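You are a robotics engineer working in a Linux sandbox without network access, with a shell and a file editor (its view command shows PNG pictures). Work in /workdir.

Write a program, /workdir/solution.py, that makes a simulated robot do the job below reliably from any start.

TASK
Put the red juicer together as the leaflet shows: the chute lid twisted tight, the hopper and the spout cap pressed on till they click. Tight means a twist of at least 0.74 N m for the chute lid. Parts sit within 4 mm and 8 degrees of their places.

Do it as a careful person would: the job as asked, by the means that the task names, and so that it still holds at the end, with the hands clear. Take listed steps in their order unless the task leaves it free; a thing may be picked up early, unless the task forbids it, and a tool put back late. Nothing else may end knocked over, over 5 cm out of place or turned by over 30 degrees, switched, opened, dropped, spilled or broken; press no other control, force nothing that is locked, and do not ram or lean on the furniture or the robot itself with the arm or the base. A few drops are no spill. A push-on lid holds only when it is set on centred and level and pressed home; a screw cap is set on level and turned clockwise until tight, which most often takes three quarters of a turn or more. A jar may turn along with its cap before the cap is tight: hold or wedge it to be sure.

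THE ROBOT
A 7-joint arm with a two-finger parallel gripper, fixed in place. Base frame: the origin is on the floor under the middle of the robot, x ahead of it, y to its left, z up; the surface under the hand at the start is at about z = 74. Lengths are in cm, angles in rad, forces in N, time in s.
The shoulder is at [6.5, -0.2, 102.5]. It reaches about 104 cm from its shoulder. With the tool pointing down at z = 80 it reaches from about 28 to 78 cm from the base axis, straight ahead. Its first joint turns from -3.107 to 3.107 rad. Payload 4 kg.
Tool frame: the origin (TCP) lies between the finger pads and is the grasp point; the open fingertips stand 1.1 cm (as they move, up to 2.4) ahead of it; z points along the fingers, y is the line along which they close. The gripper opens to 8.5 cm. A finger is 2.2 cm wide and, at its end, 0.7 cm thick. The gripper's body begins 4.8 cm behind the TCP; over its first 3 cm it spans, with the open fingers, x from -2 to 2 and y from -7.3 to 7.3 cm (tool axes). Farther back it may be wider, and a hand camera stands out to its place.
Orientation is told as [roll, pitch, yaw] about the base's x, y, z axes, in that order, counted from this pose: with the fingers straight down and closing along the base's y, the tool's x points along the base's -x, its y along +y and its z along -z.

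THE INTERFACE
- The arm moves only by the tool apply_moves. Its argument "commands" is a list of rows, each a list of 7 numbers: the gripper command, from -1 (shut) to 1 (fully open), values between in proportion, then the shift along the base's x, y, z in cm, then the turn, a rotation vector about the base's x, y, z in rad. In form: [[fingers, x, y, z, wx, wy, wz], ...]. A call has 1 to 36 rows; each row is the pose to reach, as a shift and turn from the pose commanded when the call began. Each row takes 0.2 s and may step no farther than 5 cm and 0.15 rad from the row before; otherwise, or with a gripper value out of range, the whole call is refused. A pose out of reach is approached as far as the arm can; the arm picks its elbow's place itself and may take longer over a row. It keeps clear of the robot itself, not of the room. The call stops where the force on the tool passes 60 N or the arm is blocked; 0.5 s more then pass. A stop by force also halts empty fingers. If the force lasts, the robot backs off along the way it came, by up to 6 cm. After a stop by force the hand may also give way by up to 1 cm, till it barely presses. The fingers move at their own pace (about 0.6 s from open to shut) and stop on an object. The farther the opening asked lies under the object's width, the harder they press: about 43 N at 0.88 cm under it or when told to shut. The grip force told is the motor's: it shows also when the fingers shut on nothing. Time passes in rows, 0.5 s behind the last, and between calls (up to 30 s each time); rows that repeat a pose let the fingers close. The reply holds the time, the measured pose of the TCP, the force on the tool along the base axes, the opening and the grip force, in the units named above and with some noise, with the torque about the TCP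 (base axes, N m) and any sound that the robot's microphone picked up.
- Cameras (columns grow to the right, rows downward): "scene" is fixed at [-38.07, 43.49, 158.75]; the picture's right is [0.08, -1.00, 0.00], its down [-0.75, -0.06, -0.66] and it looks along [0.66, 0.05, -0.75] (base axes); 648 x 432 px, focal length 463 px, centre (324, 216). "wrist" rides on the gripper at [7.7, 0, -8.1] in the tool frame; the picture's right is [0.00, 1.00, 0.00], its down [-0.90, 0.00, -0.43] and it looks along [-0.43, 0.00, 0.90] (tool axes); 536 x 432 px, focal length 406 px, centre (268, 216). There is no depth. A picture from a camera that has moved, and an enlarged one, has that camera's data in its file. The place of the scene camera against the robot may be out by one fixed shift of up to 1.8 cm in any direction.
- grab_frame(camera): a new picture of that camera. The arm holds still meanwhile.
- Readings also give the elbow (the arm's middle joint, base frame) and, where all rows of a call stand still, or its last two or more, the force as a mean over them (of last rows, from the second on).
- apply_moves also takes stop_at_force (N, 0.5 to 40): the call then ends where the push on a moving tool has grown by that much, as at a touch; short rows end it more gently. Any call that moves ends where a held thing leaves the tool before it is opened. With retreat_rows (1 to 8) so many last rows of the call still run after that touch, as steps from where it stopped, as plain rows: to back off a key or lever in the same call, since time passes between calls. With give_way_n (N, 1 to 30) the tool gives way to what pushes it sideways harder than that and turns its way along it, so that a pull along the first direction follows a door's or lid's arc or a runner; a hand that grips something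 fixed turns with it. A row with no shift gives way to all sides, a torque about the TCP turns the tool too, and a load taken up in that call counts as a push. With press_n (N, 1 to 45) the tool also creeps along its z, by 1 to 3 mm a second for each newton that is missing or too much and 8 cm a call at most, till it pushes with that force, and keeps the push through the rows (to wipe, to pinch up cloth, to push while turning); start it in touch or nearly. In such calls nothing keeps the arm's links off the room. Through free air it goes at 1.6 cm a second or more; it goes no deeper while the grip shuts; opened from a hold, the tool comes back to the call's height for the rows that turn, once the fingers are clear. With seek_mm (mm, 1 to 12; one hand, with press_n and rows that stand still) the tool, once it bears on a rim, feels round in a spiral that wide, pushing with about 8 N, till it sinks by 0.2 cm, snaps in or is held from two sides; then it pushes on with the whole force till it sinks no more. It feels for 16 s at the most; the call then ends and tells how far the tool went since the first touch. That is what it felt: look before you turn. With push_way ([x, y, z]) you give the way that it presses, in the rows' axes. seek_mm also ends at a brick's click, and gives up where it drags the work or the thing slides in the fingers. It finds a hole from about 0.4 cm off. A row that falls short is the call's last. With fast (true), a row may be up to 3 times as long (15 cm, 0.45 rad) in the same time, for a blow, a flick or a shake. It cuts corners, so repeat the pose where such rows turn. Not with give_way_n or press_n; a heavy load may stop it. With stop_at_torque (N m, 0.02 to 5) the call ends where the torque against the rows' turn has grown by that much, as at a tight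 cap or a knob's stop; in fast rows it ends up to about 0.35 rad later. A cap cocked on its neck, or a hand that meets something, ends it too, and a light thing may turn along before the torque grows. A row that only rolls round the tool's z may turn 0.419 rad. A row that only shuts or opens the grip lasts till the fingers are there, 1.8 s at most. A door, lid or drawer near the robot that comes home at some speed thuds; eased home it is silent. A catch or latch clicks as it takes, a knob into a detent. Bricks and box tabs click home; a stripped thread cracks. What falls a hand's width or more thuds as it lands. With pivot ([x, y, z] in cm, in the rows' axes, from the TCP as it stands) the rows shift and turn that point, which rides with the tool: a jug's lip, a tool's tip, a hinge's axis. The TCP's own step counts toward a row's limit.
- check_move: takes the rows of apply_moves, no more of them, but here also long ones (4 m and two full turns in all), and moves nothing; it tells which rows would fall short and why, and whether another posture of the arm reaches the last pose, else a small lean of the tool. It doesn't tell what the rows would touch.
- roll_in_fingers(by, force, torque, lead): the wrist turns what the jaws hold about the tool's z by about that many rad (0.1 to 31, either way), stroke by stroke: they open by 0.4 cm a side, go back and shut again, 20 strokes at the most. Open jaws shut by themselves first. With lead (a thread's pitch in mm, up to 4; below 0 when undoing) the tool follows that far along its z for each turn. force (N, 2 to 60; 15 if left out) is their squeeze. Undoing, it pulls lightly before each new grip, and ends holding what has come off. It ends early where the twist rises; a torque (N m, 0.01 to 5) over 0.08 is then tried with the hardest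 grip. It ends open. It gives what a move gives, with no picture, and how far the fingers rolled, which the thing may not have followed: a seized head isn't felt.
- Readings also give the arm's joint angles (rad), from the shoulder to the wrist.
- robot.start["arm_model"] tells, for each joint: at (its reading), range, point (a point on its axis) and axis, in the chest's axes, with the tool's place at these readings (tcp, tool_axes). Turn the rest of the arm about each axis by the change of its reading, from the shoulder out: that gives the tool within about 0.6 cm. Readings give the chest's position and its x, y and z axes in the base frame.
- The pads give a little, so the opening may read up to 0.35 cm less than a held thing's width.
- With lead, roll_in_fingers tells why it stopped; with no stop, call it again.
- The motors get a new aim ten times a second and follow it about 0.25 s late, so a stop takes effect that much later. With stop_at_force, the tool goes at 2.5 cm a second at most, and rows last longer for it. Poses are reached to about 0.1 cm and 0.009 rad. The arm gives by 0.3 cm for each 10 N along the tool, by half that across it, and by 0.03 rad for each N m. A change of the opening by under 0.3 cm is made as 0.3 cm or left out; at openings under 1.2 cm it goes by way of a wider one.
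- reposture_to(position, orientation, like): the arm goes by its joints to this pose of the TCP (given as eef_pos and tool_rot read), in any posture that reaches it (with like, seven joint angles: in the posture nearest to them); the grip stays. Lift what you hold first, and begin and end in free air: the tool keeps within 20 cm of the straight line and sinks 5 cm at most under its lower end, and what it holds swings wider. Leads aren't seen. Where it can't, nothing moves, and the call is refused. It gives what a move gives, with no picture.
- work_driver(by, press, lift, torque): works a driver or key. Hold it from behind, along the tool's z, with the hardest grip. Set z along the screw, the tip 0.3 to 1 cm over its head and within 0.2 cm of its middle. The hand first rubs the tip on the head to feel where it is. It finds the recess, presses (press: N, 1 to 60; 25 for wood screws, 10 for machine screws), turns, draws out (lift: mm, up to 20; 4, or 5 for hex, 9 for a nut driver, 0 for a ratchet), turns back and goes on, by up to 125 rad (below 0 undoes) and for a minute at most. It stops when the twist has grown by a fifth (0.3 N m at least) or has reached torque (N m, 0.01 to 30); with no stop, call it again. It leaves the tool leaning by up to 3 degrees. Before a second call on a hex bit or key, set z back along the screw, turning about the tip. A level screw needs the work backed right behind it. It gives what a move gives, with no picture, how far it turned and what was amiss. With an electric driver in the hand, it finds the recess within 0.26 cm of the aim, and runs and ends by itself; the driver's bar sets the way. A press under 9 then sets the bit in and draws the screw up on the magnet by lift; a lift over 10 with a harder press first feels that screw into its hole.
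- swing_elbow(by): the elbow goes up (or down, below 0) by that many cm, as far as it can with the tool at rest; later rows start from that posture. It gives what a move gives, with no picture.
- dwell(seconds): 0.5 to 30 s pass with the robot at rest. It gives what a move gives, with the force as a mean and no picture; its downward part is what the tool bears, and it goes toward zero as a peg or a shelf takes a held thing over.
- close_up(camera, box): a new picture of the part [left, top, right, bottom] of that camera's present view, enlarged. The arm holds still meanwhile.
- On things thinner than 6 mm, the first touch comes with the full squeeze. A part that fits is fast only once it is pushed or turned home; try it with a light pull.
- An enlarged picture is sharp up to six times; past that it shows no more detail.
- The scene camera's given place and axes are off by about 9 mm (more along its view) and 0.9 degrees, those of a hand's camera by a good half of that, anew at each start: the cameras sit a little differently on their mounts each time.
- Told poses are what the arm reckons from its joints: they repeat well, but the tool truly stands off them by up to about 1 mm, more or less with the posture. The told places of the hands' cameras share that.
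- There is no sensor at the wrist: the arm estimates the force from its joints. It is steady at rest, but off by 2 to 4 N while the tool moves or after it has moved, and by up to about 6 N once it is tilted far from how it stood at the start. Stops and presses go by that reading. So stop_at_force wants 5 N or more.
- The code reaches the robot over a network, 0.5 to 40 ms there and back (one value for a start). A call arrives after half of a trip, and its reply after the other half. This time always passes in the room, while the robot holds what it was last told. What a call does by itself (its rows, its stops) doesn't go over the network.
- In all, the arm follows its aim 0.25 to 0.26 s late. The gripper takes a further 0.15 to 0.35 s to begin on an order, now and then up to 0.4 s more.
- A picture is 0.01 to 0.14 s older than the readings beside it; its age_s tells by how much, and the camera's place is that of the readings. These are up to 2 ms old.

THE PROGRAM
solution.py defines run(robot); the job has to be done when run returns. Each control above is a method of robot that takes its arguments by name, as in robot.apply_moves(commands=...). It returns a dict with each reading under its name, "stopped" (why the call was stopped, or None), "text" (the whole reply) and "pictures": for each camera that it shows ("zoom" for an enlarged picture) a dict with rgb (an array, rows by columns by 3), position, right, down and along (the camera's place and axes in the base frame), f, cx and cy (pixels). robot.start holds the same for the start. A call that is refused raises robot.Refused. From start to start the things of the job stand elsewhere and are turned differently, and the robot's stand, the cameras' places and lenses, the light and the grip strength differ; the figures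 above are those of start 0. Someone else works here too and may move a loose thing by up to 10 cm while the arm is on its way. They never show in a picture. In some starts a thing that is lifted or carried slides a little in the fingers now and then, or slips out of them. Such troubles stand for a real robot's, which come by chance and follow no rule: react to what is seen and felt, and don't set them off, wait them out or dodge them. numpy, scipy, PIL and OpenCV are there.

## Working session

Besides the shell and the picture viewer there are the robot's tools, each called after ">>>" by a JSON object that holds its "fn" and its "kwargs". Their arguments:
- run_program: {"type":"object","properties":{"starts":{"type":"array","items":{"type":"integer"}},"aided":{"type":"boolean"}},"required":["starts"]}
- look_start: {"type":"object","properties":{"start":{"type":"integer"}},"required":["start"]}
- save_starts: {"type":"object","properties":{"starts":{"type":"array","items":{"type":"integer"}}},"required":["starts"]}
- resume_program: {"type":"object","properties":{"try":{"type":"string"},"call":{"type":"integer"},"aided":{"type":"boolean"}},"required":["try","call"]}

Start 0 reads:
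t: 0.0
eef_pos: [19.56, 32.12, 110.52]
tool_rot: [0.0, 0.0, 0.0]
ft_force: [0.0, 0.0, 0.0]
torque: [0.0, 0.0, 0.0]
grip_width: 8.52
grasp_force: 0.1
joint angles: [1.168, 0.086, 0.0, 1.58, 0.0, 1.477, 1.974]
elbow: [7.89, 3.09, 144.4]
chest position: [-0.0, -0.0, 102.49]
chest axes: [[1.0, -0.0002, 0.0], [0.0002, 1.0, 0.0], [0.0, 0.0, 1.0]]
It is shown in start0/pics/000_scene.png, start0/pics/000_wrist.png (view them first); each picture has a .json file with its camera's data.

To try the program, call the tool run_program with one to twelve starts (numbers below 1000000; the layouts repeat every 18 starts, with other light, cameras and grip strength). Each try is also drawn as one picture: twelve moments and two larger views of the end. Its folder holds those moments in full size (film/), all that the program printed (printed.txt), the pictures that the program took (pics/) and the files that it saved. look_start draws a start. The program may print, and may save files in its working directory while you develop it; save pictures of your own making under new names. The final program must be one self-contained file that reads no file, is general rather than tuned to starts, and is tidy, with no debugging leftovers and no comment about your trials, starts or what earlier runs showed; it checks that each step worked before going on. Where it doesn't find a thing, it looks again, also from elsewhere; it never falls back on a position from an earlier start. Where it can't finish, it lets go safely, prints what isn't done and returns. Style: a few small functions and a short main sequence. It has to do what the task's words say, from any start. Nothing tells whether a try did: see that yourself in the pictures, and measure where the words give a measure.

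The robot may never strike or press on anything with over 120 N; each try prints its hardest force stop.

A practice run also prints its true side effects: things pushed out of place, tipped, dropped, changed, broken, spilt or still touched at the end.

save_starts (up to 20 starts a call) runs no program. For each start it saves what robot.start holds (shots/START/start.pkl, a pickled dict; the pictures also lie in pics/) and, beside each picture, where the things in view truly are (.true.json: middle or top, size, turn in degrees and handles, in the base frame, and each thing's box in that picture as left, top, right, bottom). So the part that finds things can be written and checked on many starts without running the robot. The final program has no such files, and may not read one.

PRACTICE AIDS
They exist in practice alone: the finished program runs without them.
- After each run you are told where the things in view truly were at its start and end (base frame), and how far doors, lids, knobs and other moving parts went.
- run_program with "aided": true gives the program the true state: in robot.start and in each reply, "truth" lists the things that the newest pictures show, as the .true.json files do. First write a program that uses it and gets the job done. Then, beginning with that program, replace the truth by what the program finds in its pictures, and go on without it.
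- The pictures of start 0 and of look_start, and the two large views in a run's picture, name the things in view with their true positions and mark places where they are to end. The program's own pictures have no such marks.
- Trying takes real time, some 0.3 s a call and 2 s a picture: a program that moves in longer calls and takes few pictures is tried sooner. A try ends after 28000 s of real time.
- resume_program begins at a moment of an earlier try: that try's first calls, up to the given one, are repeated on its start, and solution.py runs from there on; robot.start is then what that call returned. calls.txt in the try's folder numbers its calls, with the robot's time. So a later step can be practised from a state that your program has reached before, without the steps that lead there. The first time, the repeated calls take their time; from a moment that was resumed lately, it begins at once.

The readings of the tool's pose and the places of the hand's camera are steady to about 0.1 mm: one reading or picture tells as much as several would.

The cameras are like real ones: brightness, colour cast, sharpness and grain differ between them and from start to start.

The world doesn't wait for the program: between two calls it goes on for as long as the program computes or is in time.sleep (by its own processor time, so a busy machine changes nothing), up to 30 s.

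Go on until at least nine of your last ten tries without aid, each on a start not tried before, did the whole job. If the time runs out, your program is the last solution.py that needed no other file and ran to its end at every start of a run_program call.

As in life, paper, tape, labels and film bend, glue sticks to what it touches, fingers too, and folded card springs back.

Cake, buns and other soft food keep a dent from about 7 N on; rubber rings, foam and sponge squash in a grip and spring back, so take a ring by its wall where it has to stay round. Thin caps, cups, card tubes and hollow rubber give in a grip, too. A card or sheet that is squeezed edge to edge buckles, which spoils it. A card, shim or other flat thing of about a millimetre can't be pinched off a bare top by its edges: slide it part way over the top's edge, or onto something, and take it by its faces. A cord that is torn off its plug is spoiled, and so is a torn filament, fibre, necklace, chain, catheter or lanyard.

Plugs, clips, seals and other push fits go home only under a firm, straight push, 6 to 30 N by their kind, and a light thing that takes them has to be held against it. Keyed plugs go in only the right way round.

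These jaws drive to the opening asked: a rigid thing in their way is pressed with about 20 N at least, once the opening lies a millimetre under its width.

```bash
cd /workdir && ls -laR . | head -50 && cat start0/pics/*.json && nproc && free -g && python3 --version
```

```text
.:
total 16
drwxr-xr-x  4 agent agent 4096 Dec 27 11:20 .
drwxr-xr-x 22 root  root  4096 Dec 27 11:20 ..
drwxr-xr-x  2 agent agent 4096 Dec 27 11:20 pics
drwxr-xr-x  3 agent agent 4096 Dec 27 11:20 start0

./pics:
total 8
drwxr-xr-x 2 agent agent 4096 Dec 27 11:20 .
drwxr-xr-x 4 agent agent 4096 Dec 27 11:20 ..

./start0:
total 12
drwxr-xr-x 3 agent agent 4096 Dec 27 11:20 .
drwxr-xr-x 4 agent agent 4096 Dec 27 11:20 ..
drwxr-xr-x 2 agent agent 4096 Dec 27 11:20 pics

./start0/pics:
total 720
drwxr-xr-x 2 agent agent   4096 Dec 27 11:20 .
drwxr-xr-x 3 agent agent   4096 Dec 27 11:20 ..
-rw-r--r-- 1 agent agent    195 Jan  1  1970 000_scene.json
-rw-r--r-- 1 agent agent 432205 Jan  1  1970 000_scene.png
-rw-r--r-- 1 agent agent    191 Jan  1  1970 000_wrist.json
-rw-r--r-- 1 agent agent 286679 Jan  1  1970 000_wrist.png
{"position": [-38.07, 43.49, 158.75], "right": [0.0813, -0.9967, 0.0], "down": [-0.7506, -0.0612, -0.6579], "along": [0.6557, 0.0535, -0.7531], "f": 463.0, "cx": 324.0, "cy": 216.0, "age_s": 0.1}{"position": [11.85, 32.13, 118.77], "right": [0.0012, 1.0, 0.0011], "down": [0.9027, -0.0015, 0.4303], "along": [0.4303, 0.0005, -0.9027], "f": 405.8, "cx": 268.0, "cy": 216.0, "age_s": 0.1}2
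               total        used        free      shared  buff/cache   available
Mem:               3           0           3           0           0           3
Swap:              0           0           0
Python 3.13.15
```

View /workdir/start0/pics/000_scene.png

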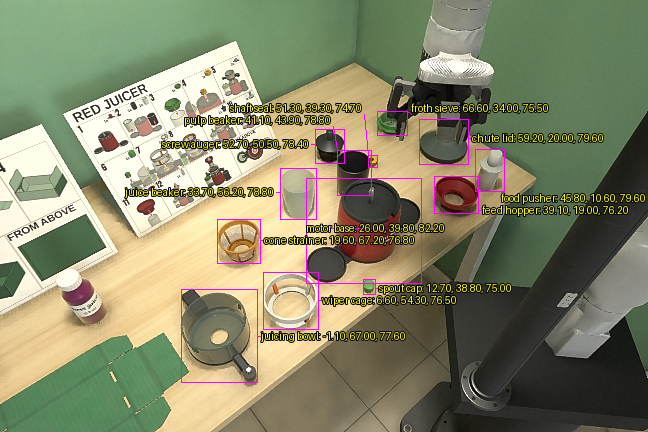

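View /workdir/start0/pics/000_wrist.png

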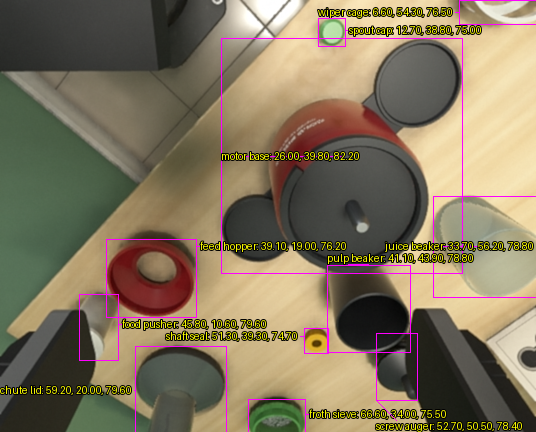

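>>> {"fn": "save_starts", "kwargs": {"starts": [0,1,2,3,4,5,6,7,8,9,10,11,12,13,14,15,16,17]}}

```text
shots/0: start.pkl, pics/000_scene.true.json, pics/000_wrist.true.json
shots/1: start.pkl, pics/000_scene.true.json, pics/000_wrist.true.json
shots/2: start.pkl, pics/000_scene.true.json, pics/000_wrist.true.json
shots/3: start.pkl, pics/000_scene.true.json, pics/000_wrist.true.json
shots/4: start.pkl, pics/000_scene.true.json, pics/000_wrist.true.json
shots/5: start.pkl, pics/000_scene.true.json, pics/000_wrist.true.json
shots/6: start.pkl, pics/000_scene.true.json, pics/000_wrist.true.json
shots/7: start.pkl, pics/000_scene.true.json, pics/000_wrist.true.json
shots/8: start.pkl, pics/000_scene.true.json, pics/000_wrist.true.json
shots/9: start.pkl, pics/000_scene.true.json, pics/000_wrist.true.json
shots/10: start.pkl, pics/000_scene.true.json, pics/000_wrist.true.json
shots/11: start.pkl, pics/000_scene.true.json, pics/000_wrist.true.json
shots/12: start.pkl, pics/000_scene.true.json, pics/000_wrist.true.json
shots/13: start.pkl, pics/000_scene.true.json, pics/000_wrist.true.json
shots/14: start.pkl, pics/000_scene.true.json, pics/000_wrist.true.json
shots/15: start.pkl, pics/000_scene.true.json, pics/000_wrist.true.json
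shots/16: start.pkl, pics/000_scene.true.json, pics/000_wrist.true.json
shots/17: start.pkl, pics/000_scene.true.json, pics/000_wrist.true.json
```

```bash
cd /workdir && cat > solution.py <<'EOF'
def run(robot):
    print(robot.start.keys())
    print(robot.start['text'])
    print(robot.start['arm_model'])
    for t in robot.start.get('truth', []): print(t)
    r = robot.close_up(camera='scene', box=[60,35,290,240])
    print(r['text'])
    for box in ([70,80,170,160],[150,40,260,130],[90,140,200,240],[170,100,290,200],[170,260,330,390],[270,120,430,290],[370,100,520,220],[205,200,330,330]):
        robot.close_up(camera='scene', box=box)
EOF
```

```text
(no output)
```

>>> {"fn": "run_program", "kwargs": {"starts": [0], "aided": true}}

```text
start 0: the program ran to its end; ended at 0 s after 9 calls; force stops 0; side effects: none; picture: runs/002_start0/film.png
truly, at the start (base frame, cm): motor base middle [26.0, 39.8, 82.2], turned -45.0 degrees; juice beaker middle [33.7, 56.2, 78.8], turned 15.0 degrees; pulp beaker middle [41.1, 43.9, 78.8], turned 143.0 degrees; froth sieve middle [66.6, 34.0, 75.5], turned 1.0 degrees; shaft seal middle [51.3, 39.3, 74.7], turned 144.0 degrees; juicing bowl middle [-1.1, 67.0, 77.6], turned 46.0 degrees; wiper cage middle [6.6, 54.3, 76.5], turned -40.0 degrees; cone strainer middle [19.6, 67.2, 76.8], turned -54.0 degrees; screw auger middle [52.7, 50.5, 78.4], turned 134.0 degrees; food pusher middle [45.8, 10.6, 79.6], turned -17.0 degrees; spout cap middle [12.7, 38.8, 75.0], turned -153.0 degrees; chute lid middle [59.2, 20.0, 79.6], turned -125.0 degrees; feed hopper middle [39.1, 19.0, 76.2], turned 48.0 degrees
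truly, at the end (base frame, cm): motor base middle [26.0, 39.8, 82.2], turned -45.0 degrees; juice beaker middle [33.7, 56.2, 78.8], turned 15.0 degrees; pulp beaker middle [41.1, 43.9, 78.8], turned 143.0 degrees; froth sieve middle [66.6, 34.0, 75.5], turned 1.0 degrees; shaft seal middle [51.3, 39.3, 74.7], turned 144.0 degrees; juicing bowl middle [-1.1, 67.0, 77.6], turned 46.0 degrees; wiper cage middle [6.6, 54.3, 76.5], turned -40.0 degrees; cone strainer middle [19.6, 67.2, 76.8], turned -54.0 degrees; screw auger middle [52.7, 50.5, 78.4], turned 134.0 degrees; food pusher middle [45.8, 10.6, 79.6], turned -17.0 degrees; spout cap middle [12.7, 38.8, 75.0], turned -153.0 degrees; chute lid middle [59.2, 20.0, 79.6], turned -125.0 degrees; feed hopper middle [39.1, 19.0, 76.2], turned 48.0 degrees
1.1678, 0.08482, 0.00035, 1.57952, 0.0, 1.4769, 1.97397], 'range': [[-3.05433, 3.05433], [-2.19911, 2.19911], [-3.05433, 3.05433], [0.03491, 2.53073], [-3.05433, 3.05433], [-2.04204, 2.04204], [-3.05433, 3.05433]], 'point': [[6.0, 0.0, -12.84], [6.49, -0.21, 0.0], [7.78, 1.18, 20.96], [7.89, 3.07, 41.92], [15.45, 22.4, 39.98], [19.58, 32.11, 38.99], [19.56, 32.12, 22.24]], 'axis': [[0.0, 0.0, 1.0], [-0.9199, 0.3923, 0.0], [-0.0332, -0.0779, -0.9964], [-0.9197, 0.3925, 0.0], [-0.3908, -0.9157, 0.0935], [-0.9197, 0.3925, 0.0], [-0.0001, -0.0003, 1.0]], 'slides': [False, False, False, False, False, False, False], 'tcp': [19.56, 32.13, 8.04], 'tool_axes': [[-1.0, 0.0002, -0.0001], [0.0002, 1.0, 0.0003], [0.0001, 0.0003, -1.0]]}
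{'name': 'motor base', 'centre': [26.0, 39.8, 82.2], 'size': [32.2, 14.0, 16.5], 'yaw': -45.0, 'tilt': 0, 'foot_top_z': [74.0, 90.5]}
{'name': 'juice beaker', 'centre': [33.7, 56.2, 78.8], 'size': [8.0, 7.8, 9.5], 'yaw': 15.0, 'tilt': 0, 'foot_top_z': [74.0, 83.5]}
{'name': 'pulp beaker', 'centre': [41.1, 43.9, 78.8], 'size': [8.0, 7.8, 9.5], 'yaw': 143.0, 'tilt': 0, 'foot_top_z': [74.0, 83.5]}
{'name': 'froth sieve', 'centre': [66.6, 34.0, 75.5], 'size': [8.4, 8.4, 3.1], 'yaw': 1.0, 'tilt': 0, 'foot_top_z': [74.0, 77.1]}
{'name': 'shaft seal', 'centre': [51.3, 39.3, 74.7], 'size': [3.2, 3.0, 1.4], 'yaw': 144.0, 'tilt': 0, 'foot_top_z': [74.0, 75.4]}
{'name': 'juicing bowl', 'centre': [-1.1, 67.0, 77.6], 'size': [23.2, 12.1, 7.2], 'yaw': 46.0, 'tilt': 0, 'foot_top_z': [74.0, 81.2]}
{'name': 'wiper cage', 'centre': [6.6, 54.3, 76.5], 'size': [10.7, 10.7, 5.0], 'yaw': -40.0, 'tilt': 0, 'foot_top_z': [74.0, 79.0]}
{'name': 'cone strainer', 'centre': [19.6, 67.2, 76.8], 'size': [8.9, 8.9, 5.6], 'yaw': -54.0, 'tilt': 0, 'foot_top_z': [74.0, 79.6]}
{'name': 'screw auger', 'centre': [52.7, 50.5, 78.4], 'size': [7.5, 7.5, 8.8], 'yaw': 134.0, 'tilt': 0, 'foot_top_z': [74.0, 82.8]}
{'name': 'food pusher', 'centre': [45.8, 10.6, 79.6], 'size': [5.6, 5.6, 11.2], 'yaw': -17.0, 'tilt': 0, 'foot_top_z': [74.0, 85.2]}
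{'name': 'spout cap', 'centre': [12.7, 38.8, 75.0], 'size': [2.4, 2.4, 2.1], 'yaw': -153.0, 'tilt': 0, 'foot_top_z': [74.0, 76.1]}
{'name': 'chute lid', 'centre': [59.2, 20.0, 79.6], 'size': [12.5, 12.5, 11.2], 'yaw': -125.0, 'tilt': 0, 'foot_top_z': [74.0, 85.2]}
{'name': 'feed hopper', 'centre': [39.1, 19.0, 76.2], 'size': [9.9, 9.9, 4.4], 'yaw': 48.0, 'tilt': 0, 'foot_top_z': [74.0, 78.4]}
2.11 times; it has an f, cx and cy of its own
```

```bash
cd /workdir && ls -R runs/002_start0 shots/0 && cat runs/002_start0/printed.txt | head -40 && cat runs/002_start0/calls.txt; cat shots/0/pics/000_scene.true.json
```

```text
runs/002_start0:
calls.txt
film
film.png
pics
printed.txt
solution.py

runs/002_start0/film:
00_0s.png
01_0s.png
02_0s.png
03_0s.png
04_0s.png
05_0s.png
06_0s.png
07_0s.png
08_0s.png
09_0s.png
10_0s.png
11_0s.png

runs/002_start0/pics:
000_scene.json
000_scene.png
000_wrist.json
000_wrist.png
001_zoom.json
001_zoom.png
002_zoom.json
002_zoom.png
003_zoom.json
003_zoom.png
004_zoom.json
004_zoom.png
005_zoom.json
005_zoom.png
006_zoom.json
006_zoom.png
007_zoom.json
007_zoom.png
008_zoom.json
008_zoom.png
009_zoom.json
009_zoom.png

shots/0:
pics
start.pkl

shots/0/pics:
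000_scene.json
000_scene.png
000_scene.true.json
000_wrist.json
000_wrist.png
000_wrist.true.json
dict_keys(['stopped', 'text', 't', 'eef_pos', 'tool_rot', 'ft_force', 'torque', 'grip_width', 'grasp_force', 'joint angles', 'elbow', 'chest position', 'chest axes', 'truth', 'pictures', 'arm_model'])
t: 0.0
eef_pos: [19.56, 32.12, 110.52]
tool_rot: [0.0, 0.0, 0.0]
ft_force: [0.0, 0.0, 0.0]
torque: [0.0, 0.0, 0.0]
grip_width: 8.52
grasp_force: 0.1
joint angles: [1.168, 0.086, 0.0, 1.58, 0.0, 1.477, 1.974]
elbow: [7.89, 3.09, 144.4]
chest position: [-0.0, -0.0, 102.49]
chest axes: [[1.0, -0.0002, 0.0], [0.0002, 1.0, 0.0], [0.0, 0.0, 1.0]]
{'at': [1.1678, 0.08482, 0.00035, 1.57952, 0.0, 1.4769, 1.97397], 'range': [[-3.05433, 3.05433], [-2.19911, 2.19911], [-3.05433, 3.05433], [0.03491, 2.53073], [-3.05433, 3.05433], [-2.04204, 2.04204], [-3.05433, 3.05433]], 'point': [[6.0, 0.0, -12.84], [6.49, -0.21, 0.0], [7.78, 1.18, 20.96], [7.89, 3.07, 41.92], [15.45, 22.4, 39.98], [19.58, 32.11, 38.99], [19.56, 32.12, 22.24]], 'axis': [[0.0, 0.0, 1.0], [-0.9199, 0.3923, 0.0], [-0.0332, -0.0779, -0.9964], [-0.9197, 0.3925, 0.0], [-0.3908, -0.9157, 0.0935], [-0.9197, 0.3925, 0.0], [-0.0001, -0.0003, 1.0]], 'slides': [False, False, False, False, False, False, False], 'tcp': [19.56, 32.13, 8.04], 'tool_axes': [[-1.0, 0.0002, -0.0001], [0.0002, 1.0, 0.0003], [0.0001, 0.0003, -1.0]]}
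{'name': 'motor base', 'centre': [26.0, 39.8, 82.2], 'size': [32.2, 14.0, 16.5], 'yaw': -45.0, 'tilt': 0, 'foot_top_z': [74.0, 90.5]}
{'name': 'juice beaker', 'centre': [33.7, 56.2, 78.8], 'size': [8.0, 7.8, 9.5], 'yaw': 15.0, 'tilt': 0, 'foot_top_z': [74.0, 83.5]}
{'name': 'pulp beaker', 'centre': [41.1, 43.9, 78.8], 'size': [8.0, 7.8, 9.5], 'yaw': 143.0, 'tilt': 0, 'foot_top_z': [74.0, 83.5]}
{'name': 'froth sieve', 'centre': [66.6, 34.0, 75.5], 'size': [8.4, 8.4, 3.1], 'yaw': 1.0, 'tilt': 0, 'foot_top_z': [74.0, 77.1]}
{'name': 'shaft seal', 'centre': [51.3, 39.3, 74.7], 'size': [3.2, 3.0, 1.4], 'yaw': 144.0, 'tilt': 0, 'foot_top_z': [74.0, 75.4]}
{'name': 'juicing bowl', 'centre': [-1.1, 67.0, 77.6], 'size': [23.2, 12.1, 7.2], 'yaw': 46.0, 'tilt': 0, 'foot_top_z': [74.0, 81.2]}
{'name': 'wiper cage', 'centre': [6.6, 54.3, 76.5], 'size': [10.7, 10.7, 5.0], 'yaw': -40.0, 'tilt': 0, 'foot_top_z': [74.0, 79.0]}
{'name': 'cone strainer', 'centre': [19.6, 67.2, 76.8], 'size': [8.9, 8.9, 5.6], 'yaw': -54.0, 'tilt': 0, 'foot_top_z': [74.0, 79.6]}
{'name': 'screw auger', 'centre': [52.7, 50.5, 78.4], 'size': [7.5, 7.5, 8.8], 'yaw': 134.0, 'tilt': 0, 'foot_top_z': [74.0, 82.8]}
{'name': 'food pusher', 'centre': [45.8, 10.6, 79.6], 'size': [5.6, 5.6, 11.2], 'yaw': -17.0, 'tilt': 0, 'foot_top_z': [74.0, 85.2]}
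{'name': 'spout cap', 'centre': [12.7, 38.8, 75.0], 'size': [2.4, 2.4, 2.1], 'yaw': -153.0, 'tilt': 0, 'foot_top_z': [74.0, 76.1]}
{'name': 'chute lid', 'centre': [59.2, 20.0, 79.6], 'size': [12.5, 12.5, 11.2], 'yaw': -125.0, 'tilt': 0, 'foot_top_z': [74.0, 85.2]}
{'name': 'feed hopper', 'centre': [39.1, 19.0, 76.2], 'size': [9.9, 9.9, 4.4], 'yaw': 48.0, 'tilt': 0, 'foot_top_z': [74.0, 78.4]}
2.11 times; it has an f, cx and cy of its own
1 0.0 s close_up
2 0.1 s close_up
3 0.1 s close_up
4 0.1 s close_up
5 0.1 s close_up
6 0.1 s close_up
7 0.1 s close_up
8 0.1 s close_up
9 0.2 s close_up
{"time_s": 0.0, "things": [{"name": "motor base", "centre": [26.0, 39.8, 82.2], "size": [32.2, 14.0, 16.5], "yaw": -45.0, "tilt": 0, "foot_top_z": [74.0, 90.5], "box": [306, 178, 421, 283]}, {"name": "juice beaker", "centre": [33.7, 56.2, 78.8], "size": [8.0, 7.8, 9.5], "yaw": 15.0, "tilt": 0, "foot_top_z": [74.0, 83.5], "box": [280, 168, 316, 219]}, {"name": "pulp beaker", "centre": [41.1, 43.9, 78.8], "size": [8.0, 7.8, 9.5], "yaw": 143.0, "tilt": 0, "foot_top_z": [74.0, 83.5], "box": [337, 150, 371, 195]}, {"name": "froth sieve", "centre": [66.6, 34.0, 75.5], "size": [8.4, 8.4, 3.1], "yaw": 1.0, "tilt": 0, "foot_top_z": [74.0, 77.1], "box": [377, 111, 407, 135]}, {"name": "shaft seal", "centre": [51.3, 39.3, 74.7], "size": [3.2, 3.0, 1.4], "yaw": 144.0, "tilt": 0, "foot_top_z": [74.0, 75.4], "box": [368, 155, 377, 167]}, {"name": "juicing bowl", "centre": [-1.1, 67.0, 77.6], "size": [23.2, 12.1, 7.2], "yaw": 46.0, "tilt": 0, "foot_top_z": [74.0, 81.2], "box": [181, 289, 257, 382]}, {"name": "wiper cage", "centre": [6.6, 54.3, 76.5], "size": [10.7, 10.7, 5.0], "yaw": -40.0, "tilt": 0, "foot_top_z": [74.0, 79.0], "box": [263, 272, 318, 329]}, {"name": "cone strainer", "centre": [19.6, 67.2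, 76.8], "size": [8.9, 8.9, 5.6], "yaw": -54.0, "tilt": 0, "foot_top_z": [74.0, 79.6], "box": [217, 219, 260, 263]}, {"name": "screw auger", "centre": [52.7, 50.5, 78.4], "size": [7.5, 7.5, 8.8], "yaw": 134.0, "tilt": 0, "foot_top_z": [74.0, 82.8], "box": [315, 129, 344, 163]}, {"name": "food pusher", "centre": [45.8, 10.6, 79.6], "size": [5.6, 5.6, 11.2], "yaw": -17.0, "tilt": 0, "foot_top_z": [74.0, 85.2], "box": [475, 149, 504, 191]}, {"name": "spout cap", "centre": [12.7, 38.8, 75.0], "size": [2.4, 2.4, 2.1], "yaw": -153.0, "tilt": 0, "foot_top_z": [74.0, 76.1], "box": [363, 279, 375, 294]}, {"name": "chute lid", "centre": [59.2, 20.0, 79.6], "size": [12.5, 12.5, 11.2], "yaw": -125.0, "tilt": 0, "foot_top_z": [74.0, 85.2], "box": [419, 119, 468, 164]}, {"name": "feed hopper", "centre": [39.1, 19.0, 76.2], "size": [9.9, 9.9, 4.4], "yaw": 48.0, "tilt": 0, "foot_top_z": [74.0, 78.4], "box": [434, 176, 478, 213]}]}
```

View /workdir/runs/002_start0/film.png

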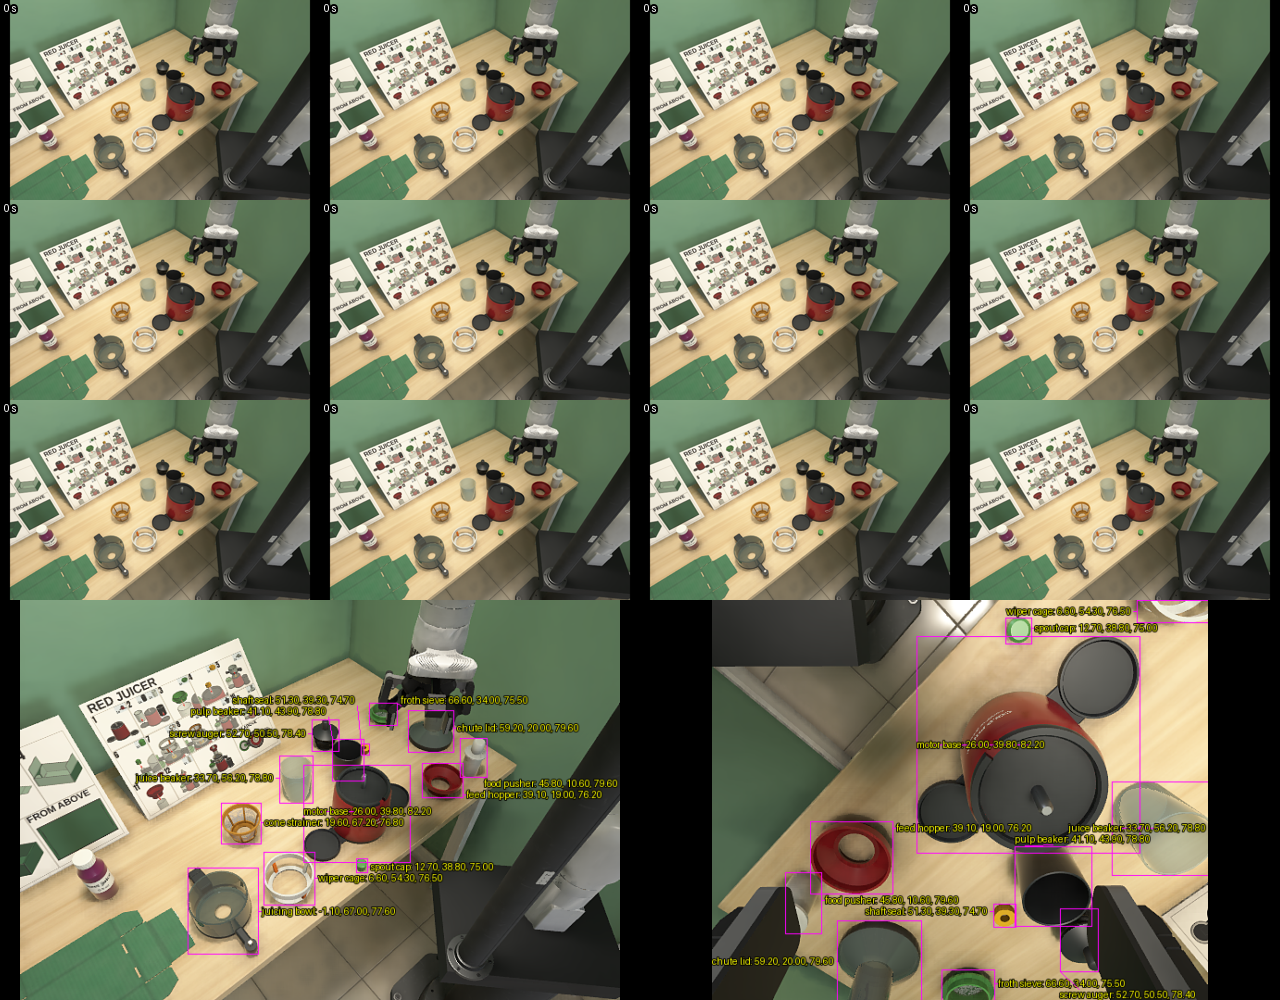

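View /workdir/runs/002_start0/pics/001_zoom.png

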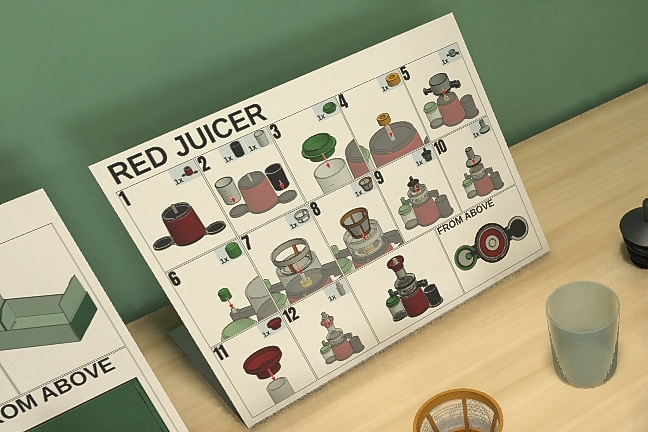

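```bash
cd /workdir && python3 -c "
from PIL import Image
import glob
fs=sorted(glob.glob('runs/002_start0/pics/00[2-9]_zoom.png'))
ims=[Image.open(f) for f in fs]
print([i.size for i in ims])
for k in range(2):
    W=Image.new('RGB',(1300,1000))
    for j,im in enumerate(ims[4*k:4*k+4]):
        W.paste(im,((j%2)*650,(j//2)*500))
    W.save(f'pics/m{k}.png')
"
```

```text
[(648, 432), (648, 432), (648, 432), (648, 432), (648, 432), (648, 432), (648, 432), (648, 432)]
```

View /workdir/pics/m0.png

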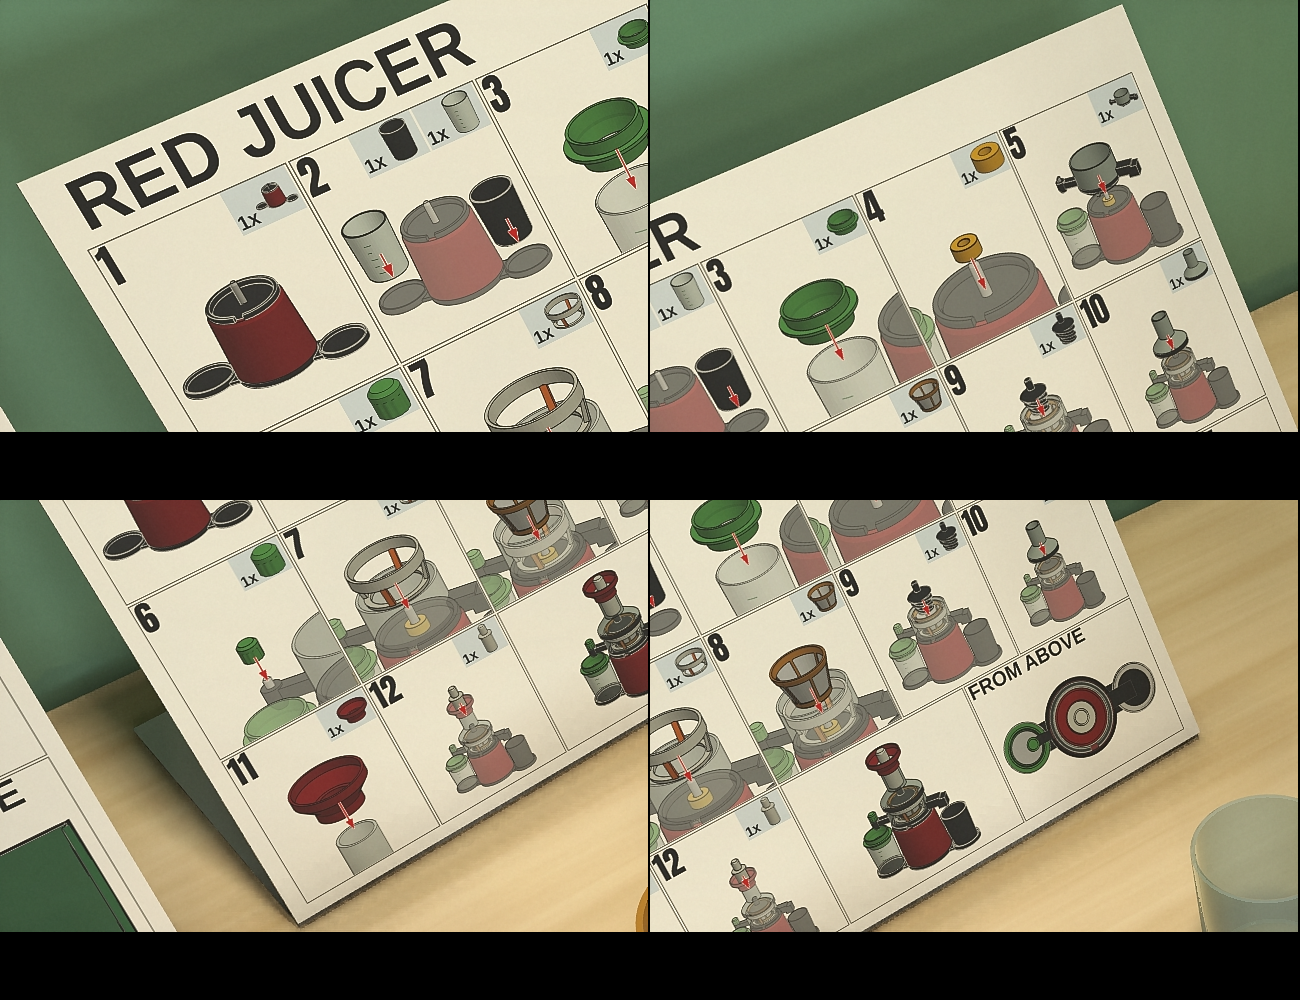

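View /workdir/pics/m1.png

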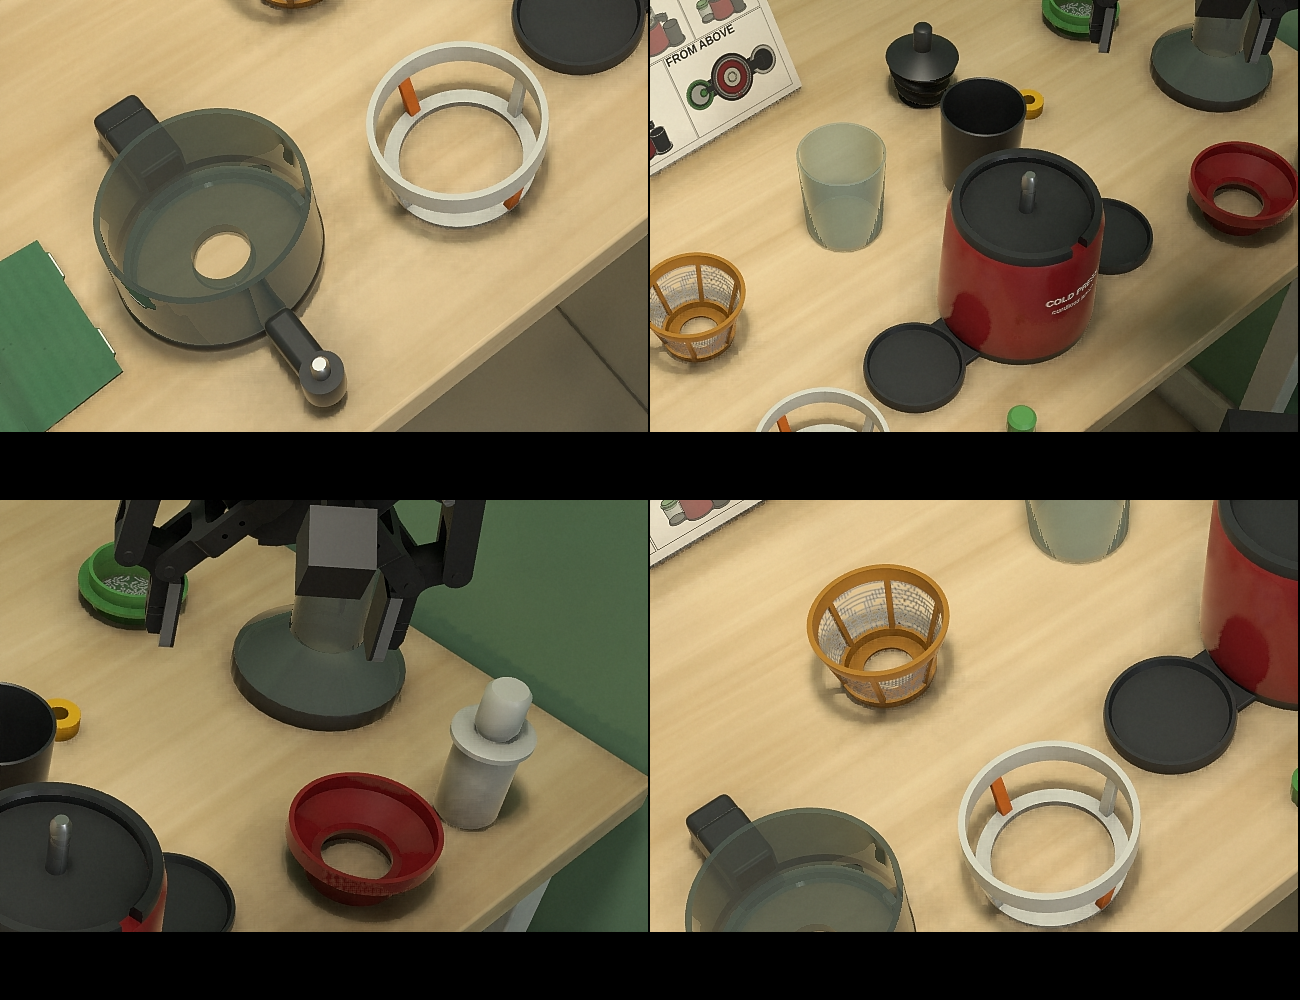

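```bash
cd /workdir && python3 -c "
from PIL import Image
import pickle, numpy as np
for k in range(3):
    W=Image.new('RGB',(648*3,432*2))
    for j in range(6):
        s=pickle.load(open(f'shots/{6*k+j}/start.pkl','rb'))
        W.paste(Image.fromarray(s['pictures']['scene']['rgb']),((j%3)*648,(j//3)*432))
    W.save(f'pics/s{k}.png')
for j in range(18):
    s=pickle.load(open(f'shots/{j}/start.pkl','rb'))
    p=s['pictures']['scene']; w=s['pictures']['wrist']
    print(j,s['eef_pos'],s['tool_rot'],s['chest position'],np.round(p['position'],1),np.round(p['along'],2),p['f'],p['rgb'].shape,w['f'],w['rgb'].shape, np.round(np.array(w['position'])-s['eef_pos'],2))
"
```

```text
0 [19.56, 32.12, 110.52] [0.0, 0.0, 0.0] [-0.0, -0.0, 102.49] [-38.1  43.5 158.8] [ 0.66  0.05 -0.75] 463.0 (432, 648, 3) 405.8 (432, 536, 3) [-7.71  0.01  8.25]
1 [48.3, 24.89, 104.99] [0.0, 0.0, 0.0] [0.0, 0.01, 102.47] [-52.6  61.6 140.6] [ 0.79 -0.14 -0.6 ] 518.2 (432, 648, 3) 405.8 (432, 536, 3) [-7.67 -0.01  8.25]
2 [45.89, -3.07, 105.77] [0.0, -0.002, -0.002] [-0.0, 0.0, 102.47] [-49.7  54.2 140.8] [ 0.81 -0.1  -0.58] 525.2 (432, 648, 3) 405.8 (432, 536, 3) [-7.68  0.02  8.23]
3 [4.86, 45.66, 106.22] [0.0, -0.002, 0.0] [-0.01, 0.0, 102.47] [-36.5  54.  161.7] [ 0.58 -0.09 -0.81] 544.1 (432, 648, 3) 405.8 (432, 536, 3) [-7.71  0.02  8.18]
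4 [24.27, 38.22, 102.99] [0.002, 0.0, 0.0] [-0.02, -0.01, 102.47] [-33.6  72.9 191.4] [ 0.59 -0.21 -0.78] 553.5 (432, 648, 3) 405.8 (432, 536, 3) [-7.73  0.03  8.25]
5 [33.79, 29.27, 105.75] [0.003, 0.0, 0.0] [0.0, 0.0, 102.48] [-25.1  84.2 141.1] [ 0.65 -0.44 -0.62] 449.1 (432, 648, 3) 405.8 (432, 536, 3) [-7.66 -0.04  8.23]
6 [37.64, -1.14, 112.63] [0.0, -0.003, -0.002] [0.0, 0.01, 102.48] [-26.6  71.6 150.4] [ 0.64 -0.29 -0.71] 429.0 (432, 648, 3) 405.8 (432, 536, 3) [-7.73  0.07  8.23]
7 [45.21, 7.97, 105.31] [0.0, 0.002, -0.002] [0.0, -0.0, 102.48] [-57.   98.3 170.7] [ 0.65 -0.39 -0.65] 591.0 (432, 648, 3) 405.8 (432, 536, 3) [-7.68  0.07  8.28]
8 [20.08, 31.8, 112.88] [0.0, 0.0, 0.0] [-0.01, 0.01, 102.49] [ -2.4  72.3 167.7] [ 0.44 -0.28 -0.85] 416.7 (432, 648, 3) 405.8 (432, 536, 3) [-7.67  0.01  8.24]
9 [43.48, 14.98, 111.05] [0.002, -0.002, 0.0] [0.01, 0.0, 102.47] [ -4.1  65.6 165.9] [ 0.5  -0.25 -0.83] 405.5 (432, 648, 3) 405.8 (432, 536, 3) [-7.67  0.03  8.24]
10 [23.01, 37.74, 112.5] [-0.002, 0.002, 0.002] [0.01, 0.02, 102.5] [-68.6  26.6 164.6] [ 0.82  0.05 -0.56] 593.5 (432, 648, 3) 405.8 (432, 536, 3) [-7.69  0.    8.24]
11 [48.47, 16.87, 102.99] [0.0, 0.0, 0.0] [0.0, -0.01, 102.46] [-18.3  57.8 167.6] [ 0.53 -0.08 -0.85] 438.1 (432, 648, 3) 405.8 (432, 536, 3) [-7.64  0.02  8.25]
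12 [25.62, 36.74, 104.17] [0.002, 0.004, -0.005] [0.01, -0.0, 102.48] [-25.2  74.2 155.4] [ 0.61 -0.28 -0.74] 428.5 (432, 648, 3) 405.8 (432, 536, 3) [-7.66 -0.03  8.27]
13 [45.04, -9.21, 113.68] [0.0, 0.0, 0.0] [-0.01, -0.0, 102.49] [ 24.3  77.1 154.3] [ 0.35 -0.59 -0.73] 458.9 (432, 648, 3) 405.8 (432, 536, 3) [-7.74 -0.03  8.25]
14 [31.93, -19.91, 111.03] [0.0, 0.0, 0.0] [0.01, 0.0, 102.49] [ 13.8  93.9 139.4] [ 0.38 -0.7  -0.6 ] 478.0 (432, 648, 3) 405.8 (432, 536, 3) [-7.71  0.03  8.24]
15 [45.64, 5.47, 103.76] [0.0, 0.0, 0.0] [0.0, 0.02, 102.48] [-38.3  70.4 150.4] [ 0.67 -0.22 -0.71] 460.6 (432, 648, 3) 405.8 (432, 536, 3) [-7.68  0.02  8.27]
16 [51.11, 18.45, 109.68] [0.0, 0.0, 0.0] [-0.0, -0.02, 102.48] [-61.8  66.9 185.1] [ 0.66 -0.14 -0.74] 593.5 (432, 648, 3) 405.8 (432, 536, 3) [-7.68 -0.03  8.25]
17 [37.56, 26.52, 109.56] [0.0, 0.0, -0.002] [-0.01, 0.01, 102.47] [-24.4  62.6 163.4] [ 0.54 -0.23 -0.81] 497.5 (432, 648, 3) 405.8 (432, 536, 3) [-7.7   0.    8.25]
```

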